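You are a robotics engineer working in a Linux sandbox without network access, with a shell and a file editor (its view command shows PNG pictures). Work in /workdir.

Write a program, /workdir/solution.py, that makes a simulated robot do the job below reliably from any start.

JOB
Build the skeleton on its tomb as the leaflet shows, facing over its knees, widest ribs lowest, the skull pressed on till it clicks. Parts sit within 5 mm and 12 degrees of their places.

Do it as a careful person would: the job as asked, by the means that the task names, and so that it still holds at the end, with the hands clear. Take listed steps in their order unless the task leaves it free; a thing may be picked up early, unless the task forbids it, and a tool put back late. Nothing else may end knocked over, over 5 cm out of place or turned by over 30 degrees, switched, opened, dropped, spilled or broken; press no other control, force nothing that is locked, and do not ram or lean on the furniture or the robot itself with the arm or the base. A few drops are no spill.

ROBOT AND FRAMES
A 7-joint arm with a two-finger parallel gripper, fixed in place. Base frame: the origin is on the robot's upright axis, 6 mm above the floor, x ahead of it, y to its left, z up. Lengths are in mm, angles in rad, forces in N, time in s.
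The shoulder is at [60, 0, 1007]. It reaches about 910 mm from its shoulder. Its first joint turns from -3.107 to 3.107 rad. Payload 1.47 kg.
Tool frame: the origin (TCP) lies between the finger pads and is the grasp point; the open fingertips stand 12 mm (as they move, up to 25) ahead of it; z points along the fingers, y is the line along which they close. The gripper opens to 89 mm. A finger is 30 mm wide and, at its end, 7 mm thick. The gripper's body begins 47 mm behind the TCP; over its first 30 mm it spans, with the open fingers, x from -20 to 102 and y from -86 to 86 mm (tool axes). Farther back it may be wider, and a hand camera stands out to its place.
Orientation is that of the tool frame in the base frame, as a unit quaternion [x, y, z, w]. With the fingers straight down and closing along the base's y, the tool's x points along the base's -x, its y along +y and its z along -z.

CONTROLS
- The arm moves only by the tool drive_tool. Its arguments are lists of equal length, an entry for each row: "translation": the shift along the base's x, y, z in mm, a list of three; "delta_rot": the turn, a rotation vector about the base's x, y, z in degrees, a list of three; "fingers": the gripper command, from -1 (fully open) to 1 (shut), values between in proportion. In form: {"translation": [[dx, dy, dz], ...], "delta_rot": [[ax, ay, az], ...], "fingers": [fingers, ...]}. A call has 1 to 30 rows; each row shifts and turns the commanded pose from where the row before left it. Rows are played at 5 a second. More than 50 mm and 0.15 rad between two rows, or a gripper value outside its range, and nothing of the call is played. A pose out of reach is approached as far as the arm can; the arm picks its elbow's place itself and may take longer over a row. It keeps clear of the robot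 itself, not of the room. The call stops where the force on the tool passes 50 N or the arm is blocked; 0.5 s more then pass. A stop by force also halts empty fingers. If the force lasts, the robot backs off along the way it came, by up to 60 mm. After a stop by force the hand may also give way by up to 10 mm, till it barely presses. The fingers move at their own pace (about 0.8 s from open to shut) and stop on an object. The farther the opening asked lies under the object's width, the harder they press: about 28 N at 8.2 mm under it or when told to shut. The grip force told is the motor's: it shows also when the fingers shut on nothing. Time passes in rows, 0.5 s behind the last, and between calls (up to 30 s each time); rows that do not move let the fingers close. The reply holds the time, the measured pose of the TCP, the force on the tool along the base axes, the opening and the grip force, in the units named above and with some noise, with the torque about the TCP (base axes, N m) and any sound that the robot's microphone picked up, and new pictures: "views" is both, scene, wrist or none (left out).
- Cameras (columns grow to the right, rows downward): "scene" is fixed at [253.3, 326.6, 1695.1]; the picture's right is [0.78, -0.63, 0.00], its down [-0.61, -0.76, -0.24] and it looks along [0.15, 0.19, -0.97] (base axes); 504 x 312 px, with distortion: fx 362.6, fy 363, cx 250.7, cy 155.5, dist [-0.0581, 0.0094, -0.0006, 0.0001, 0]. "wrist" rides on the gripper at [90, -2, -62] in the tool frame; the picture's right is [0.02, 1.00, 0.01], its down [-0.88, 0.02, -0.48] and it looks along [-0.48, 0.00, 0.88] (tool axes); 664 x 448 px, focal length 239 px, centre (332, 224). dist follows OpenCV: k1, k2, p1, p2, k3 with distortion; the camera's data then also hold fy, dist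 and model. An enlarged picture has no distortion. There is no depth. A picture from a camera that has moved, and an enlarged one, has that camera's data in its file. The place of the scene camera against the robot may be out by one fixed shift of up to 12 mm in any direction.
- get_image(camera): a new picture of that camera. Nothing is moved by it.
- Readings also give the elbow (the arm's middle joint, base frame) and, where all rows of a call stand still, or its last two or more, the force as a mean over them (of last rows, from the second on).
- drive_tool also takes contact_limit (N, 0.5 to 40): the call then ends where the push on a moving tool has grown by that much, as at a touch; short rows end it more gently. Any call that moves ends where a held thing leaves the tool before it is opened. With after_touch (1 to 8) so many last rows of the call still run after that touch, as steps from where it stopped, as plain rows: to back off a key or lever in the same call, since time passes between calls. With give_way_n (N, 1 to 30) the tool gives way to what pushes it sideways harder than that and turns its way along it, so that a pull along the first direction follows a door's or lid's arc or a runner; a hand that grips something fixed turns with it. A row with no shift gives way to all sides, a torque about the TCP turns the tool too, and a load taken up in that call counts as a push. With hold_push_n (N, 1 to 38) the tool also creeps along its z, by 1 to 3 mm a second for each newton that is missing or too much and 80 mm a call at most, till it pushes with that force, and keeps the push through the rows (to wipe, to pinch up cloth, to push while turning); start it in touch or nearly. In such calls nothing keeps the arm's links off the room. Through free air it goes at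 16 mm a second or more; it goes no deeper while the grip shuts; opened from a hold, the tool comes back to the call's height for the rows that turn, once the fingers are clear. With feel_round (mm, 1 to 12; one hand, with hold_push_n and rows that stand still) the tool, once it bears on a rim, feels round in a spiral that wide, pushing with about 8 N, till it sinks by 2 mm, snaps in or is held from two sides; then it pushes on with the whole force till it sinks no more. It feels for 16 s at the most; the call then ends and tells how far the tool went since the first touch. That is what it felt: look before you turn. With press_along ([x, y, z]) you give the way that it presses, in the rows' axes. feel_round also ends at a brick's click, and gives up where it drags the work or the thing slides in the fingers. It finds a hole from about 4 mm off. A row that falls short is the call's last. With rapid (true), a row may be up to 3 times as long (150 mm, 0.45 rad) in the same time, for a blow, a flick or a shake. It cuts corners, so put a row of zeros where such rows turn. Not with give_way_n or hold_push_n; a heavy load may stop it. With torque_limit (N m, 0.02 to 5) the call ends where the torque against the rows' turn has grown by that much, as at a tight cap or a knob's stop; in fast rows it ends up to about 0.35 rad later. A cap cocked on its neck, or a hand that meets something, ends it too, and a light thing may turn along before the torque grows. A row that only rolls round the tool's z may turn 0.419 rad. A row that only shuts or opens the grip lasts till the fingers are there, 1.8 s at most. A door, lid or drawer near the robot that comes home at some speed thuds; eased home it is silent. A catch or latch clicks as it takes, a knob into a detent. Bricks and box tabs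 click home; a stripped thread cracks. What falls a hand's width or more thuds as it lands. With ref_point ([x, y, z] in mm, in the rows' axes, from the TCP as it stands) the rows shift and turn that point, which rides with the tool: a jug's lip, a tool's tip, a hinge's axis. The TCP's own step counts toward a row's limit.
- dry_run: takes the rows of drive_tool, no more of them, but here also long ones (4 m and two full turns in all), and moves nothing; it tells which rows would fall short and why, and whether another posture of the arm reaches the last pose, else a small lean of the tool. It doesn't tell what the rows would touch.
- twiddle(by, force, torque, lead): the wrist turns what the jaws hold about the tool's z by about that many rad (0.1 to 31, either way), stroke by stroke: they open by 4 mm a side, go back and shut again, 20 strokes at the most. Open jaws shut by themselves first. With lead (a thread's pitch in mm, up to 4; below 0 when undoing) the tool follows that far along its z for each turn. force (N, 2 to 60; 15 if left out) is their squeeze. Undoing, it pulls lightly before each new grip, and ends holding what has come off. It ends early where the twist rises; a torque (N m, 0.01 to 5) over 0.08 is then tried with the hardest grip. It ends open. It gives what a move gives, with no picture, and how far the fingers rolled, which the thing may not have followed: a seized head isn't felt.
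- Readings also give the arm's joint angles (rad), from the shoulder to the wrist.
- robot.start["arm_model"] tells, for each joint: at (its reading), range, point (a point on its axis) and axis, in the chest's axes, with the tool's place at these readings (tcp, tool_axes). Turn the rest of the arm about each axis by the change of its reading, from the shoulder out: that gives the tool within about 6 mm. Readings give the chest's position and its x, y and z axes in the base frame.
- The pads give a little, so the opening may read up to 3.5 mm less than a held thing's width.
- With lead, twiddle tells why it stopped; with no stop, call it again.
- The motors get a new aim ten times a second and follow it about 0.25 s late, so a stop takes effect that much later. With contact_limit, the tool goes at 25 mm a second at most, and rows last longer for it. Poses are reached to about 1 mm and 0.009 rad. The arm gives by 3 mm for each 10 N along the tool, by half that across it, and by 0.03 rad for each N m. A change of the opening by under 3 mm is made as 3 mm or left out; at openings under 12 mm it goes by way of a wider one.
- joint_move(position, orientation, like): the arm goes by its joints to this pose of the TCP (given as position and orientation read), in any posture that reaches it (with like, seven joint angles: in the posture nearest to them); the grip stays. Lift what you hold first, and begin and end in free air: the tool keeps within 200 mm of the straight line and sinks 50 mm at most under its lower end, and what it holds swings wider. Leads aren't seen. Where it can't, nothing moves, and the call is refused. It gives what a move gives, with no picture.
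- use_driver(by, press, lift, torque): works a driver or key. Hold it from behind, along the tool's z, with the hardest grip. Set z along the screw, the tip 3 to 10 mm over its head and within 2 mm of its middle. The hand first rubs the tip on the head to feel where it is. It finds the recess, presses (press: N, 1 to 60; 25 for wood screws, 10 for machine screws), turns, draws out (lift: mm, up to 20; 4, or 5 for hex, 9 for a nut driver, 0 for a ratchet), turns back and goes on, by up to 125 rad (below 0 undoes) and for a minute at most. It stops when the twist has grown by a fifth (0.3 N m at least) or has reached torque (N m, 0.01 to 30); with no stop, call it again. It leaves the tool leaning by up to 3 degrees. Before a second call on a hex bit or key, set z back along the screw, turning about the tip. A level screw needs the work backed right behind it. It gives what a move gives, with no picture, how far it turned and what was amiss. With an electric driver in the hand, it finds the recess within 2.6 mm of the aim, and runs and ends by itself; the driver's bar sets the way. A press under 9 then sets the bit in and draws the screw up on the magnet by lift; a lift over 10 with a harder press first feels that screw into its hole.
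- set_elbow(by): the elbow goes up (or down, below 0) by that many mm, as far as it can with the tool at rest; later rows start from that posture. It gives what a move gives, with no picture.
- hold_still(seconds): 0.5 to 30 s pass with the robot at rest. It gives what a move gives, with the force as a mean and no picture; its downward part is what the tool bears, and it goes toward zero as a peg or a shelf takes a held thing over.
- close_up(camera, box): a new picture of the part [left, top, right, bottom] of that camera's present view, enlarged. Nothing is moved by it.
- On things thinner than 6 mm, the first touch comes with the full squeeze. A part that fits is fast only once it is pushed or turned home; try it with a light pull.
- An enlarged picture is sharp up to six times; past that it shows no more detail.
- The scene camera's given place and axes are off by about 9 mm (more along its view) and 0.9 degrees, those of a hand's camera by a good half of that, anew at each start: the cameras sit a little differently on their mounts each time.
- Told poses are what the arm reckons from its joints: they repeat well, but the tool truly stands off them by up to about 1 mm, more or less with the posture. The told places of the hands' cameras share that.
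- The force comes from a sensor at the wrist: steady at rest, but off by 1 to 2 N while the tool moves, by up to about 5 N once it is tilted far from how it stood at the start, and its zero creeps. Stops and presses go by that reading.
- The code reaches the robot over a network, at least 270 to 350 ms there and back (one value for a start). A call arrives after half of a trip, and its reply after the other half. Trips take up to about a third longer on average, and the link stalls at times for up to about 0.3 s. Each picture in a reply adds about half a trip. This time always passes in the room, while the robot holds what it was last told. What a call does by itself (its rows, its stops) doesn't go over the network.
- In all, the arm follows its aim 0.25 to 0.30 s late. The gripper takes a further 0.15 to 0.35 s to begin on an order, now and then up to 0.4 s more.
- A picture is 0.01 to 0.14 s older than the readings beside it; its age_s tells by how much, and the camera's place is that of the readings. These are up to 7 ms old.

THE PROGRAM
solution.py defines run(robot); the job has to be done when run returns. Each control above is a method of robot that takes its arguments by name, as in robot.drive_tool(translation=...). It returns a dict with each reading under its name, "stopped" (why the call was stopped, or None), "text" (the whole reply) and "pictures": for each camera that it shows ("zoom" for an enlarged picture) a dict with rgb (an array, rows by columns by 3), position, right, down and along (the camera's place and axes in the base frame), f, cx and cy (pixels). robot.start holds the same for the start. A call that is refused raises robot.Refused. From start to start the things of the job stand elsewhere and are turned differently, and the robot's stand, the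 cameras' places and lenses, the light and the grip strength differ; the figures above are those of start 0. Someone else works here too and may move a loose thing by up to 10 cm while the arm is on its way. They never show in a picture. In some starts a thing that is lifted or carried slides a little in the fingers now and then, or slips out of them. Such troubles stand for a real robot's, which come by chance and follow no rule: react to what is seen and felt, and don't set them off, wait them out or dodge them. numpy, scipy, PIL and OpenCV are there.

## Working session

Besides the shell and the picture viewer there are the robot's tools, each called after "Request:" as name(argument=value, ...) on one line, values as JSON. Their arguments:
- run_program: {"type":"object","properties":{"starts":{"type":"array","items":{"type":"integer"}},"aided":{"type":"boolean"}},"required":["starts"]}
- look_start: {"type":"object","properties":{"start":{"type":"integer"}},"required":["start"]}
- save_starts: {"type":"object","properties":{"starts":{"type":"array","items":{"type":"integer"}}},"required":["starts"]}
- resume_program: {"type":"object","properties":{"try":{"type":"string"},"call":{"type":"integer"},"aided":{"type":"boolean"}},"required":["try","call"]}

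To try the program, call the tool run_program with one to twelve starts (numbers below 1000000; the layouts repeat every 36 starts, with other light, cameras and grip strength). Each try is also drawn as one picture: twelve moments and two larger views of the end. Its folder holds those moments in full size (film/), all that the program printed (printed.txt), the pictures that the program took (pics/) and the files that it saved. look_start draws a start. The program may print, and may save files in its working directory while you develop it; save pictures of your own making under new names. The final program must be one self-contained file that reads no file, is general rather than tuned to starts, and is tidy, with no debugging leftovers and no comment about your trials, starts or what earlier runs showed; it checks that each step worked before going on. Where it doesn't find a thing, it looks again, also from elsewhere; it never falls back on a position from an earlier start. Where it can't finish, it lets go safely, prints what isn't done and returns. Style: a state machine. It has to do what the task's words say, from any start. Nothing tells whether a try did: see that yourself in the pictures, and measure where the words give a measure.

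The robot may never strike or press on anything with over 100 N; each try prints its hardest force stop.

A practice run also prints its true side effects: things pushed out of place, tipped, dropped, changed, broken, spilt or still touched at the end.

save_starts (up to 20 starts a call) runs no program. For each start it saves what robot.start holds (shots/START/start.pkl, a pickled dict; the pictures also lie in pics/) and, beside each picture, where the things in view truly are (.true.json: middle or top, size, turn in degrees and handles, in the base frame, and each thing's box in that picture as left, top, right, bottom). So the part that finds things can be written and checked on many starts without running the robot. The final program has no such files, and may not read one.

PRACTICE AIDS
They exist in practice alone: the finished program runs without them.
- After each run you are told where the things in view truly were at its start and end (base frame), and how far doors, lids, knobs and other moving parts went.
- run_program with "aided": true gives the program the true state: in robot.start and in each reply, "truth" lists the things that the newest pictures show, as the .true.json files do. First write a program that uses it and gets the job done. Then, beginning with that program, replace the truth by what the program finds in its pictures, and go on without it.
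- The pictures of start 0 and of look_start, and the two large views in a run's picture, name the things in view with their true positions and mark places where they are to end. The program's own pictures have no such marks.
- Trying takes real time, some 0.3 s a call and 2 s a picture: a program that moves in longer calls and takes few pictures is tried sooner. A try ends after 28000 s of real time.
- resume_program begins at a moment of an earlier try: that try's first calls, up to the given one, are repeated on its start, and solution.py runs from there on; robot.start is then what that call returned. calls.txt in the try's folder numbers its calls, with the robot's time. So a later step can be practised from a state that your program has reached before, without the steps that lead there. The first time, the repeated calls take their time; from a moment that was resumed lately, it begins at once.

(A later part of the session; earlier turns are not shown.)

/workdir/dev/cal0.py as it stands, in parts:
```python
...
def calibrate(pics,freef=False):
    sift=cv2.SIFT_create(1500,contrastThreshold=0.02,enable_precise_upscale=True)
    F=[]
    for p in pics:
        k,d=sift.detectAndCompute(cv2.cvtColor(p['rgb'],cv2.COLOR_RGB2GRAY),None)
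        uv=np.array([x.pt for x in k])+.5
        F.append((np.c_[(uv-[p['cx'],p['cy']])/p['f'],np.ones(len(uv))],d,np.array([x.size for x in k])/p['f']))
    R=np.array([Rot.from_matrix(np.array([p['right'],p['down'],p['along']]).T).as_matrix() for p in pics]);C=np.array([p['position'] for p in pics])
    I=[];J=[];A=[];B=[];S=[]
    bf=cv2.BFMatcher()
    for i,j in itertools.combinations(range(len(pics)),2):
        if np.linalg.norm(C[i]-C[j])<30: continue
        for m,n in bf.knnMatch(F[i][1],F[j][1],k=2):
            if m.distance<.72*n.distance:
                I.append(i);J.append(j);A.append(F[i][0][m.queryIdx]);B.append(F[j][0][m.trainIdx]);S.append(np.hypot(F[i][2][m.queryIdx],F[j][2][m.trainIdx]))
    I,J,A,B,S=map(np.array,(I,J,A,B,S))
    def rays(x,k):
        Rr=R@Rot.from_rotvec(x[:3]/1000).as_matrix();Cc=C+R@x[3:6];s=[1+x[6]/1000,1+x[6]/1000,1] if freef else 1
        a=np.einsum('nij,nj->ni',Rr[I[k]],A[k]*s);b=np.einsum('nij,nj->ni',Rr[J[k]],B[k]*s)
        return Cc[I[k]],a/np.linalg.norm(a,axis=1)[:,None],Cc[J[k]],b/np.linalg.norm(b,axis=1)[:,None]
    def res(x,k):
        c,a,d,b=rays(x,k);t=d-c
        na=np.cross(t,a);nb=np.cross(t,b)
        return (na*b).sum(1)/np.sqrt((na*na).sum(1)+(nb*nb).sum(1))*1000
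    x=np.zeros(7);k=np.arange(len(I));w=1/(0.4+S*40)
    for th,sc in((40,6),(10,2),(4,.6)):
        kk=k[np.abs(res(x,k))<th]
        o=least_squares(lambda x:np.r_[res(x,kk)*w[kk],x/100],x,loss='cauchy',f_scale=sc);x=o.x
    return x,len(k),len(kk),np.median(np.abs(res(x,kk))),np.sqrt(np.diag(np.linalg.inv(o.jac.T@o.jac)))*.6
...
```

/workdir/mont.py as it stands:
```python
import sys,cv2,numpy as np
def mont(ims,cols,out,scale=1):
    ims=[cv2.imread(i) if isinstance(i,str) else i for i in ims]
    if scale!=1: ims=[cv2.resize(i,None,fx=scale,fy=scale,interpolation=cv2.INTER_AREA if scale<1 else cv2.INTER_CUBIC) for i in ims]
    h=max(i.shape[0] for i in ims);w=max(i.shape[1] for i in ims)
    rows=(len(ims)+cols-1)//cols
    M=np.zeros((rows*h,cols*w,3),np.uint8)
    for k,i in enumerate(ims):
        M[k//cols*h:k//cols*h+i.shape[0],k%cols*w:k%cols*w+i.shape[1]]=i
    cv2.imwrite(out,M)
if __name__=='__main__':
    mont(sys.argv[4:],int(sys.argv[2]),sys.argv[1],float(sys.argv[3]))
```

View /workdir/tmp/m.png

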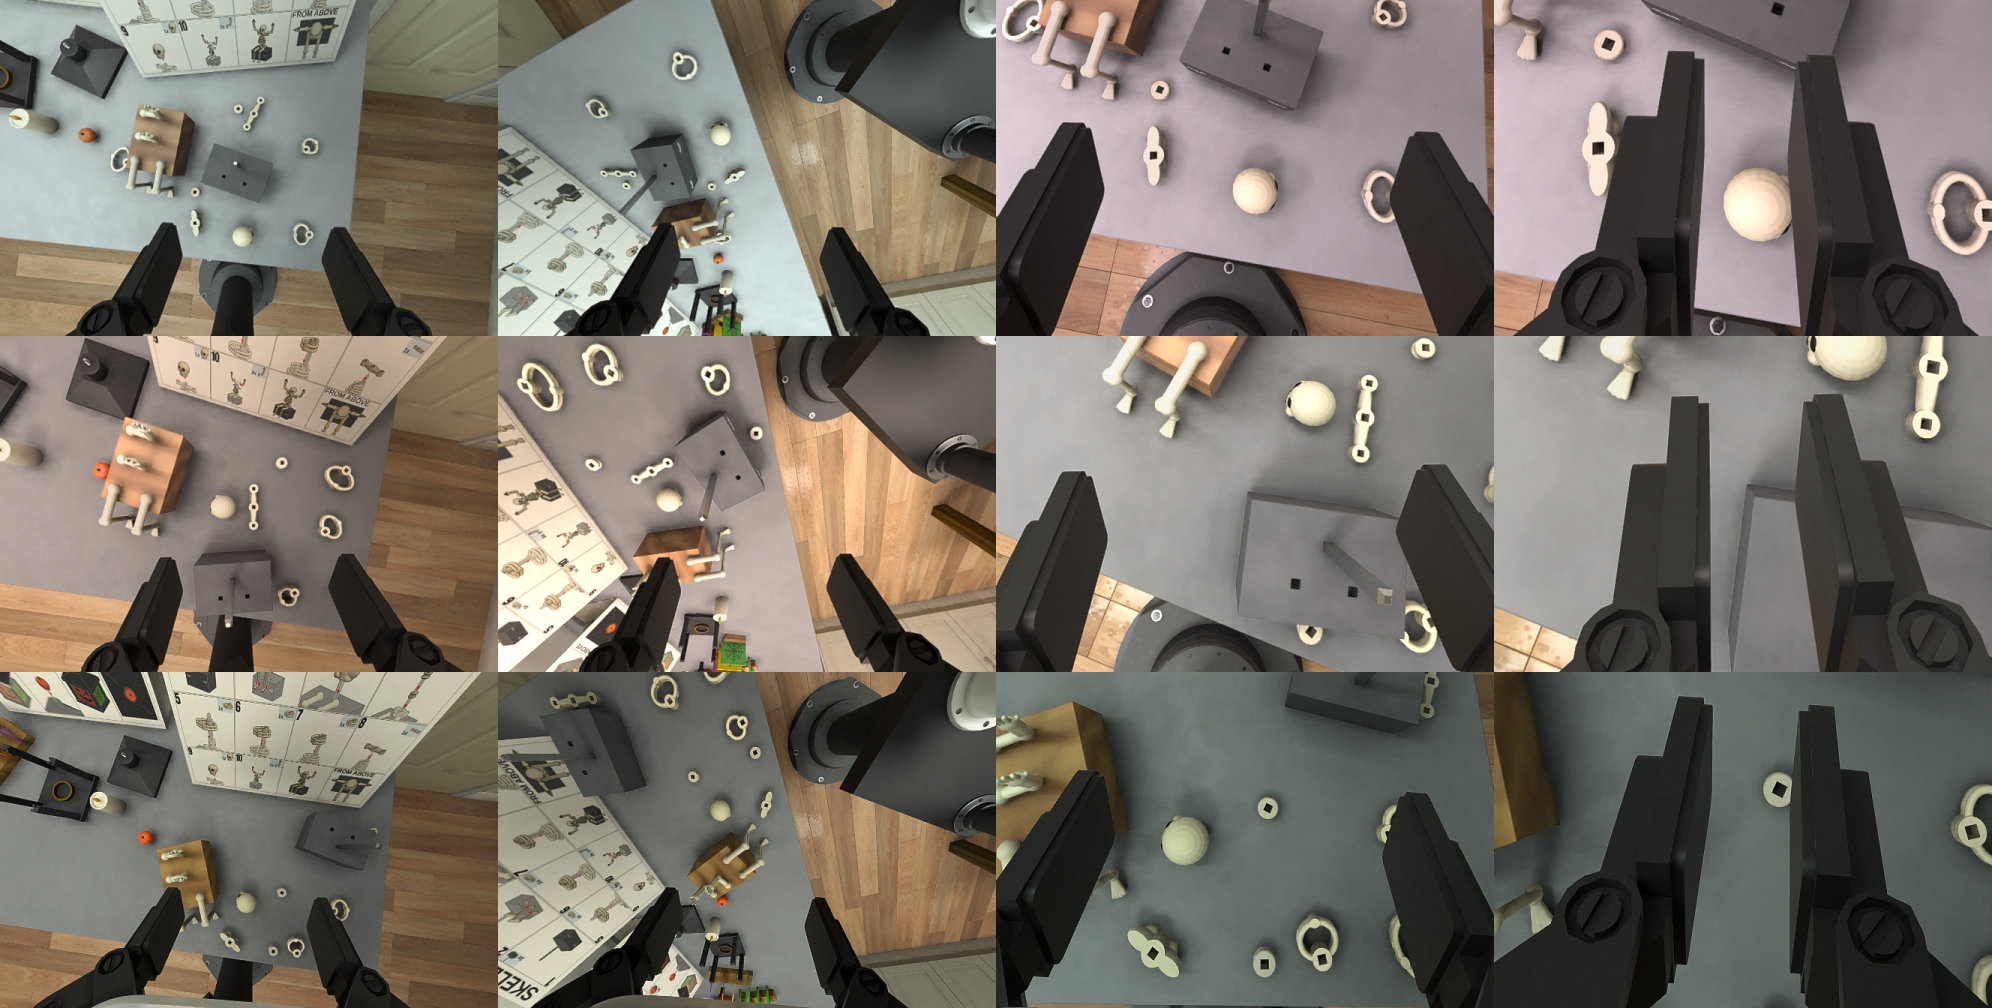

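```bash
cd /workdir; mkdir -p src; cat > src/10_geometry.py <<'E'
import itertools
from dataclasses import dataclass, field

import cv2
import numpy as np
from scipy import ndimage
from scipy.optimize import least_squares
from scipy.spatial import ConvexHull, cKDTree
from scipy.spatial.transform import Rotation

UP = np.array([0.0, 0.0, 1.0])
inv = np.linalg.inv
norm = np.linalg.norm


# ---------------------------------------------------------------- geometry
# A pose is a 4 x 4 matrix. Lengths are in mm, angles in degrees unless said otherwise.

def pose(position=(0, 0, 0), rotation=None):
    result = np.eye(4)
    result[:3, 3] = position
    if rotation is not None:
        result[:3, :3] = rotation
    return result


def shift(x=0.0, y=0.0, z=0.0):
    return pose((x, y, z))


def turn(axis, degrees):
    return pose(rotation=Rotation.from_euler(axis, degrees, degrees=True).as_matrix())


def standing(position, yaw):
    return pose(position) @ turn("z", yaw)


def apply(frame, points):
    return np.asarray(points, float) @ frame[:3, :3].T + frame[:3, 3]


def yaw_of(frame):
    return np.degrees(np.arctan2(frame[1, 0], frame[0, 0]))


def lean_of(frame):
    return np.degrees(np.arccos(np.clip(frame[2, 2], -1, 1)))


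def rotation_between(start, end):
    """The rotation vector (base axes, degrees) that takes one pose's axes to another's."""
    return Rotation.from_matrix(end[:3, :3] @ start[:3, :3].T).as_rotvec(degrees=True)


def distance(one, other):
    return norm(one[:3, 3] - other[:3, 3])


def wrap(degrees):
    return (degrees + 180.0) % 360.0 - 180.0


def unit(vectors):
    return vectors / np.maximum(norm(vectors, axis=-1, keepdims=True), 1e-9)


def heading(degrees):
    return np.array([np.cos(np.radians(degrees)), np.sin(np.radians(degrees)), 0.0])


def circle(count):
    angles = np.arange(count) * 2 * np.pi / count
    return np.c_[np.cos(angles), np.sin(angles)]


E
cat > src/20_shapes.py <<'E'
# ---------------------------------------------------------------- shapes

class Solid:
    """The convex hull of some ellipsoids, each given as (centre, radius or three radii)."""

    RING = circle(40)

    def __init__(self, *ellipsoids, traced=True):
        self.centres = np.array([centre for centre, _ in ellipsoids], float)
        self.radii = np.maximum([np.ones(3) * radii for _, radii in ellipsoids], 0.01)
        self.traced = traced

    def grazing_points(self, eye):
        """Where lines of sight from the eye graze the ellipsoids."""
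        to_eye = (eye - self.centres) / self.radii
        far = np.maximum(norm(to_eye, axis=1, keepdims=True), 1.001)
        first = unit(np.cross(to_eye, [0.36, 0.8, 0.48]))
        second = np.cross(to_eye / far, first)
        ring = self.RING[:, :1, None] * first + self.RING[:, 1:, None] * second
        return (self.centres + self.radii * (to_eye / far ** 2 + ring * np.sqrt(1 - far ** -2))).reshape(-1, 3)

    def skin(self, spacing):
        """Points all over the surface."""
        ways = unit(np.array([w for w in itertools.product(range(-2, 3), repeat=3) if any(w)], float))
        cloud = (self.centres + self.radii * ways[:, None]).reshape(-1, 3)
        points = []
        for corners in cloud[ConvexHull(cloud).simplices]:
            steps = int(np.ceil(norm(corners - np.roll(corners, 1, 0), axis=1).max() / spacing * 1.5))
            i, j = np.triu_indices(steps + 1)
            points.append(np.c_[i, j - i, steps - j] @ corners / steps)
        return np.vstack(points)


@dataclass
class Rim:
    """A sharp edge, seen when one of its faces looks at the camera. A dark rim is a
    closed loop round something dark, anticlockwise as seen from outside."""
    points: np.ndarray
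    faces: list
    dark: bool = False
    weight: float = 1.0


@dataclass
class Shape:
    solids: list
    rims: list = field(default_factory=list)
    cloud: np.ndarray = None

    def skin(self):
        """Points about 3 mm apart on the surface."""
        if self.cloud is None:
            points = np.vstack([solid.skin(3.0) for solid in self.solids])
            points = points[np.argsort(-norm(points - points.mean(0), axis=1))]
            self.cloud = points[np.unique(np.round(points / 3.0), axis=0, return_index=True)[1]]
        return self.cloud


def ball(centre, radii, **options):
    return Solid((centre, radii), **options)


def rod(start, end, radius, end_radius=None, **options):
    return Solid((start, radius), (end, radius if end_radius is None else end_radius), **options)


def drum(x, y, low, high, across, along=None, **options):
    radii = (across, along or across, 0)
    return rod((x, y, low), (x, y, high), radii, **options)


def box_corners(low, high):
    return np.array(list(itertools.product(*zip(low, high))), float)


def block(corners, **options):
    return Solid(*[(corner, 0) for corner in corners], **options)


def square(x, y, z, half, half_y=None):
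    signs = np.array([(1, 1), (-1, 1), (-1, -1), (1, -1), (1, 1)])
    return np.c_[signs * (half, half_y or half) + (x, y), np.full(5, z)]


def socket(x, y, z, half, weight=4.0):
    return Rim(square(x, y, z, half), [UP], dark=True, weight=weight)


def arc(x, y, z, radius, start=0, end=360):
    return Rim(np.array([(x, y, z) + radius * heading(a) for a in np.linspace(start, end, 41)]), [UP])


def box_rims(x, y, half_x, half_y, low, high, foot=True):
    """The edges of an upright box."""
    top, bottom = square(x, y, high, half_x, half_y), square(x, y, low, half_x, half_y)
    rims = []
    for k in range(4):
        side, before = heading(90 * k + 90), heading(90 * k)
        rims += [Rim(top[k:k + 2], [UP]), Rim(np.array([top[k], bottom[k]]), [side, before])]
        if foot:
            rims.append(Rim(bottom[k:k + 2], [side], weight=0.3))
    return rims


E
cat > src/30_vision.py <<'E'
# ---------------------------------------------------------------- fitting shapes to pictures

class View:
    """A picture of the hand camera, with the poses of the camera and the tool."""

    MIX = np.array([[1 / 3, 1 / 3, 1 / 3], [0.9, 0.0, -0.9], [-0.4, 0.8, -0.4]], np.float32)

    def __init__(self, picture, camera, tool, opening):
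        self.rgb = np.ascontiguousarray(picture["rgb"], np.uint8)
        self.f = picture["f"]
        self.centre = np.array([picture["cx"], picture["cy"]]) - 0.5
        self.size = np.array(self.rgb.shape[1::-1])
        self.camera, self.tool, self.opening = camera, tool, opening
        self.colours = cv2.GaussianBlur(self.rgb.astype(np.float32), (0, 0), 0.7) @ self.MIX.T

    @property
    def eye(self):
        return self.camera[:3, 3]

    def project(self, points):
        """Pixels and depths of points in the base frame."""
        local = (np.asarray(points, float) - self.eye) @ self.camera[:3, :3]
        depth = np.maximum(local[..., 2], 3.0)
        return self.centre + self.f * local[..., :2] / depth[..., None], depth

    def rays(self, pixels):
        flat = (np.asarray(pixels, float) - self.centre) / self.f
        return unit(np.concatenate([flat, np.ones_like(flat[..., :1])], -1)) @ self.camera[:3, :3].T

    def on_level(self, pixels, z):
        rays = self.rays(pixels)
        return self.eye + rays * (z - self.eye[2]) / np.minimum(rays[..., 2:], -0.05)

    def shows(self, points, margin=3):
        """Which points are inside the picture and not behind a finger."""
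        pixels, depth = self.project(points)
        shown = (depth > 10) & (pixels > margin).all(1) & (pixels < self.size - 1 - margin).all(1)
        to_tool = inv(self.tool)
        eye = apply(to_tool, self.eye)
        way = apply(to_tool, points) - eye + 1e-9
        for low, high in finger_boxes(self.opening):
            one, other = (low - 0.7 - eye) / way, (high + 0.7 - eye) / way
            enters = np.minimum(one, other).max(1)
            shown &= (enters > 1) | (enters > np.maximum(one, other).min(1))
        return shown

    def silhouettes(self, shape, frame):
        """For each solid, its outline as a closed loop of points in the base frame."""
        eye, loops = apply(inv(frame), self.eye), []
        for solid in shape.solids:
            points = apply(frame, solid.grazing_points(eye))
            order = cv2.convexHull(self.project(points)[0].astype(np.float32), returnPoints=False)[:, 0]
            loops.append(points[np.r_[order, order[0]]])
        return loops

    def fill(self, loops):
        mask = np.zeros(self.rgb.shape[:2], np.uint8)
        for loop in loops:
            pixels = np.clip(self.project(loop)[0], -2e4, 2e4)
            cv2.fillConvexPoly(mask, np.round(pixels * 8).astype(np.int32), 1, shift=3)
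        return mask

    def cover(self, bodies, grow=4):
        """The pixels that the bodies take up."""
        mask = self.fill([loop for body in bodies for loop in self.silhouettes(body.shape, body.frame)])
        return cv2.dilate(mask, np.ones((2 * grow + 1, 2 * grow + 1), np.uint8))


@dataclass
class Body:
    """A shape at a pose and a scale. Its score is the share of its outline found in pictures."""
    shape: Shape
    pose: np.ndarray
    scale: float
    score: float = 0.0

    @property
    def frame(self):
        return self.pose @ np.diag([self.scale] * 3 + [1])

    @property
    def position(self):
        return self.pose[:3, 3]

    def at(self, new_pose):
        return Body(self.shape, new_pose, self.scale, self.score)

    def point(self, local):
        return apply(self.frame, local)

    def skin(self):
        return self.point(self.shape.skin())


@dataclass
class Outline:
    """Samples along the edges that a body should show in a view."""
    points: np.ndarray
    pixels: np.ndarray
    depth: np.ndarray
    normals: np.ndarray
    dark: np.ndarray
    weight: np.ndarray
    line: np.ndarray


def pick(image, pixels):
    x, y = np.round(pixels).astype(int).T
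    return image[np.clip(y, 0, image.shape[0] - 1), np.clip(x, 0, image.shape[1] - 1)]


def outline(body, view, hidden=None, spacing=4.0):
    frame = body.frame
    loops = view.silhouettes(body.shape, frame)
    eye = apply(inv(frame), view.eye)
    lines = [(k, loop, False, 1.0) for k, loop in enumerate(loops) if body.shape.solids[k].traced]
    for k, rim in enumerate(body.shape.rims, len(loops)):
        if (np.array(rim.faces) @ unit(eye - rim.points.mean(0))).max() > (0.3 if rim.dark else 0.03):
            lines.append((k, apply(frame, rim.points), rim.dark, rim.weight))
    columns = [(np.zeros((0, 3)), np.zeros((0, 2)), np.zeros(0, bool), np.zeros(0), np.zeros(0, int))]
    for k, line, dark, weight in lines:
        pixels, depth = view.project(line)
        steps = np.diff(pixels, axis=0)
        run = np.r_[0, np.cumsum(norm(steps, axis=1) + 1e-9)]
        count = int(np.clip(run[-1] / spacing, 12 if dark else 2, 800))
        place = np.interp((np.arange(count) + 0.5) * run[-1] / count, run, np.arange(len(run)))
        i, part = place.astype(int), place % 1
        part = part / depth[i + 1] / (part / depth[i + 1] + (1 - part) / depth[i])
        columns.append((line[i] + part[:, None] * (line[i + 1] - line[i]), unit(steps[i])[:, ::-1] * (-1, 1),
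                        np.full(count, dark), np.full(count, weight), np.full(count, k)))
    points, normals, dark, weight, line = (np.concatenate(column) for column in zip(*columns))
    pixels, depth = view.project(points)
    keep = view.shows(points)
    keep &= (line >= len(loops)) | (pick(view.fill(loops), pixels - 2.0 * normals) == 0)
    if hidden is not None:
        keep &= pick(hidden, pixels) == 0
    return Outline(*(column[keep] for column in (points, pixels, depth, normals, dark, weight, line)))


def find_edges(view, samples, reach, count=3):
    """The strongest edges across each sample: their offsets (px) and how much each is trusted."""
    steps = np.arange(-reach - 2, reach + 3, dtype=np.float32)
    tangents = samples.normals[:, ::-1] * (1, -1)
    profile = 0
    for side in (-1.5, 0.0, 1.5):
        grid = (samples.pixels + side * tangents)[:, None] + steps[:, None] * samples.normals[:, None]
        profile = profile + cv2.remap(view.colours, grid.astype(np.float32), None, cv2.INTER_CUBIC,
                                      borderMode=cv2.BORDER_REPLICATE) / 3
    slope = (profile[:, 2:] - profile[:, :-2]) / 2
    strength = np.where(samples.dark[:, None], np.maximum(slope[..., 0], 0), norm(slope, axis=2))
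    before, middle, after = strength[:, :-2], strength[:, 1:-1], strength[:, 2:]
    floor = ndimage.grey_opening(strength, size=(1, 9), mode="nearest")[:, 1:-1]
    peaks = np.where((middle >= before) & (middle > after), middle - floor, 0)
    offsets = steps[2:-2] + np.clip(0.5 * (after - before) / np.maximum(2 * middle - before - after, 1e-6), -1, 1)
    best = np.argsort(-peaks, axis=1)[:, :count]
    peaks, offsets = np.take_along_axis(peaks, best, 1), np.take_along_axis(offsets, best, 1)
    return offsets, np.clip((peaks - 0.7) / 1.6, 0, 1) * np.sqrt(peaks / (peaks[:, :1] + 1e-6))


def agreement(body, views, masks):
    """The share of a body's outline that lies on edges in the views."""
    found = total = 0.0
    for view, hidden in zip(views, masks):
        samples = outline(body, view, hidden)
        if len(samples.pixels):
            offsets, trust = find_edges(view, samples, 6)
            near = np.abs(offsets) < (0.7 + 0.2 * view.f / samples.depth)[:, None]
            found += samples.weight @ (trust * near).max(1)
            total += samples.weight.sum()
    return found / max(total, 60.0)


def fit(body, views, spread, reach, in_front=(), axes=np.eye(3), pivot=None):
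    """Move a body till its outline lies on the edges in the views.

    spread tells how far it may be off: three shifts and three turns (about pivot, along axes)
    and the scale. Edges are first sought within reach (mm)."""
    spread = np.r_[spread[:3], np.radians(spread[3:6]), spread[6]]
    masks = [view.cover(in_front) if in_front else None for view in views]
    pivot = body.position if pivot is None else pivot
    start, state = body, np.zeros(7)
    for window in (reach, reach * 0.6, reach * 0.3, reach * 0.15, 0.0, 0.0):
        columns = []
        for view, hidden in zip(views, masks):
            samples = outline(body, view, hidden)
            if len(samples.pixels) < 5:
                continue
            grain = samples.depth / view.f
            offsets, trust = find_edges(view, samples, int(np.clip(max(window, 0.5) / np.median(grain), 3, 60)))
            slant = -(samples.normals * (samples.pixels - view.centre)).sum(1) / view.f
            across = np.c_[samples.normals, slant] @ view.camera[:3, :3].T
            lever = samples.points - pivot - axes @ (state * spread)[:3]
            rows = np.c_[across @ axes, np.cross(lever, across) @ axes,
                         (across * (samples.points - body.position)).sum(1)]
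            columns.append((rows * spread, offsets * grain[:, None], trust, samples.weight, grain))
        if not columns:
            return Body(start.shape, start.pose, start.scale)
        rows, offsets, trust, weight, grain = (np.concatenate(column) for column in zip(*columns))
        weight = weight * min(1.0, 60 * len(columns) / weight.sum()) / (0.06 + 0.3 * grain + 0.05 * window) ** 2
        step = np.zeros(7)
        for share in (0.7, 0.5, 0.35, 0.25, 0.18, 0.12):
            width = (share * window + 0.12 + 0.7 * grain)[:, None]
            belief = trust / (1 + ((offsets - (rows @ step)[:, None]) / width) ** 2) ** 2
            chosen = np.take_along_axis(offsets, belief.argmax(1)[:, None], 1)[:, 0]
            weighted = rows.T * (weight * belief.max(1))
            step = np.linalg.solve(weighted @ rows + np.eye(7), weighted @ chosen - state)
        state += step
        change = state * spread
        motion = pose(pivot + axes @ change[:3], Rotation.from_rotvec(axes @ change[3:6]).as_matrix()) @ pose(-pivot)
        body = Body(start.shape, motion @ start.pose, start.scale * (1 + change[6]))
    body.score = agreement(body, views, masks)
    return body


E
cat > src/25_hand.py <<'E'
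def tip_reach(opening):
    return 25.0 - 13.0 * (opening / 89.0) ** 2


def finger_boxes(opening):
    half, tip = opening / 2, tip_reach(opening)
    boxes = [((-15, half, tip - 40), (15, half + 7, tip)), ((-9, half + 7, tip - 48), (9, half + 14, tip - 7)),((-13, half+1, tip - 75), (13, half + 22, tip - 38))]
    boxes += [((a[0], -b[1], a[2]), (b[0], -a[1], b[2])) for a, b in boxes]
    return np.array(boxes, float)


E
cat > dev/lib.py <<'E'
import glob,pickle,sys,json,time
sys.path.insert(0,'/workdir');sys.path.insert(0,'/workdir/dev')
from mont import mont
import cal0
for _f in sorted(glob.glob('/workdir/src/*.py')): exec(compile(open(_f).read(),_f,'exec'))
np.set_printoptions(precision=2,suppress=True,linewidth=200)
def load_old(run):
    L=pickle.load(open(f'/workdir/runs/{run}/log.pkl','rb'))
    x=cal0.calibrate([l['pic'] for l in L if l['tag'] in('cal','mid')])[0]
    fix=pose(x[3:6],Rotation.from_rotvec(x[:3]/1000).as_matrix())
    told=lambda p:pose(p['position'],Rotation.from_matrix(np.array([p['right'],p['down'],p['along']]).T).as_matrix())
    M=np.mean([inv(pose(l['p'],l['R']))@told(l['pic']) for l in L if l['tag']=='cal'],0);M[:3,:3]=Rotation.from_matrix(M[:3,:3]).as_matrix()
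    V=[]
    for l in L:
        w=l['pic']['rgb'].shape[1]>600;c=told(l['pic'])
        v=View(l['pic'],c@fix if w else c,c@inv(M) if w else pose(l['p'],l['R']),l.get('opening') or 88.8);v.tag=l['tag'];v.truth=l.get('truth');V.append(v)
    return V
def truth(s):
    T={}
    for c in('scene','wrist'):
        for t in json.load(open(f'/workdir/shots/{s}/pics/000_{c}.true.json'))['things']: T[(t['name'],tuple(t['centre']))]=t
    return list(T.values())
def draw(view,bodies,k=1,in_front=(),text='',crop=False):
    im=cv2.resize(view.rgb[:,:,::-1],None,fx=k,fy=k,interpolation=cv2.INTER_CUBIC).copy();P=[]
    for b in bodies:
        s=outline(b,view,view.cover(in_front) if in_front else None)
        if not len(s.pixels): continue
        o,t=find_edges(view,s,6);ok=(t*(np.abs(o)<(0.7+0.2*view.f/s.depth)[:,None])).max(1)
        for p,g in zip(s.pixels,ok): cv2.circle(im,tuple(np.round(((p+.5)*k-.5)*8).astype(int)),7,(0,200,0) if g>.5 else (0,0,255),-1,cv2.LINE_AA,3)
        P.append(s.pixels*k)
    if crop and P:
        P=np.vstack(P);a=np.maximum(P.min(0)-25,0).astype(int);b=(P.max(0)+25).astype(int);im=im[a[1]:b[1],a[0]:b[0]].copy()
    cv2.putText(im,text,(5,15),0,.5,(0,0,255))
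    return im
def ortho(view,T,half,res=8,grid=5):
    "picture of the plane z=0 of frame T with a mm grid"
    hx,hy=half if np.ndim(half) else (half,half)
    xs=np.arange(-hx,hx,1/res);ys=np.arange(hy,-hy,-1/res);X,Y=np.meshgrid(xs,ys)
    uv=view.project(apply(T,np.dstack([X,Y,0*X])))[0].astype(np.float32)
    im=cv2.remap(view.rgb[:,:,::-1].copy(),uv,None,cv2.INTER_CUBIC);ov=im.copy()
    for g in range(-200,200,grid):
        c=(0,0,255) if g==0 else (255,0,0) if g%10==0 else (255,200,0)
        cv2.line(ov,(int((g+hx)*res),0),(int((g+hx)*res),9999),c);cv2.line(ov,(0,int((hy-g)*res)),(9999,int((hy-g)*res)),c)
    return cv2.addWeighted(im,.75,ov,.25,0)
E
cat > dev/m1.py <<'E'
from lib import *
V=load_old('007_start4');T={t['name']:t for t in truth(4)};ims=[]
for i,n in((6,'pelvis'),(11,'wide rib ring'),(15,'middle rib ring'),(19,'narrow rib ring'),(25,'shoulder bone')):
    t=T[n];ims.append(ortho(V[i],standing([*t['centre'][:2],t['foot_top_z'][1]],t['yaw'])@np.diag([1.047]*3+[1]),(45,28),7))
t=T['pelvis'];ims.append(ortho(V[7],standing([*t['centre'][:2],732],t['yaw'])@turn('x',90)@np.diag([1.047]*3+[1]),(45,28),7))
V=load_old('009_start5')
ims.append(ortho(V[8],standing([161,437,768],-74),(45,28),7))
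for i in (39,40):
    v=V[i];ims.append(ortho(v,v.tool@shift(0,0,17)@turn('z',0 if i==39 else 90)@turn('x',-90),(45,28),7))
mont(ims,3,'/workdir/tmp/m.png')
ims=[]
for i in (29,30,35,36):
    v=V[i];ims.append(ortho(v,v.tool@shift(0,0,40)@turn('z',0 if i%2 else 90)@turn('x',-90),(45,50),7))
ims.append(ortho(V[17],standing([240,464,785],-38)@turn('z',90)@turn('x',90),(45,50),7))
ims.append(ortho(V[16],standing([240,464,818],-38),(45,50),7))
mont(ims,3,'/workdir/tmp/m2.png')
E
cd dev; python3 m1.py
```

```text
(no output)
```

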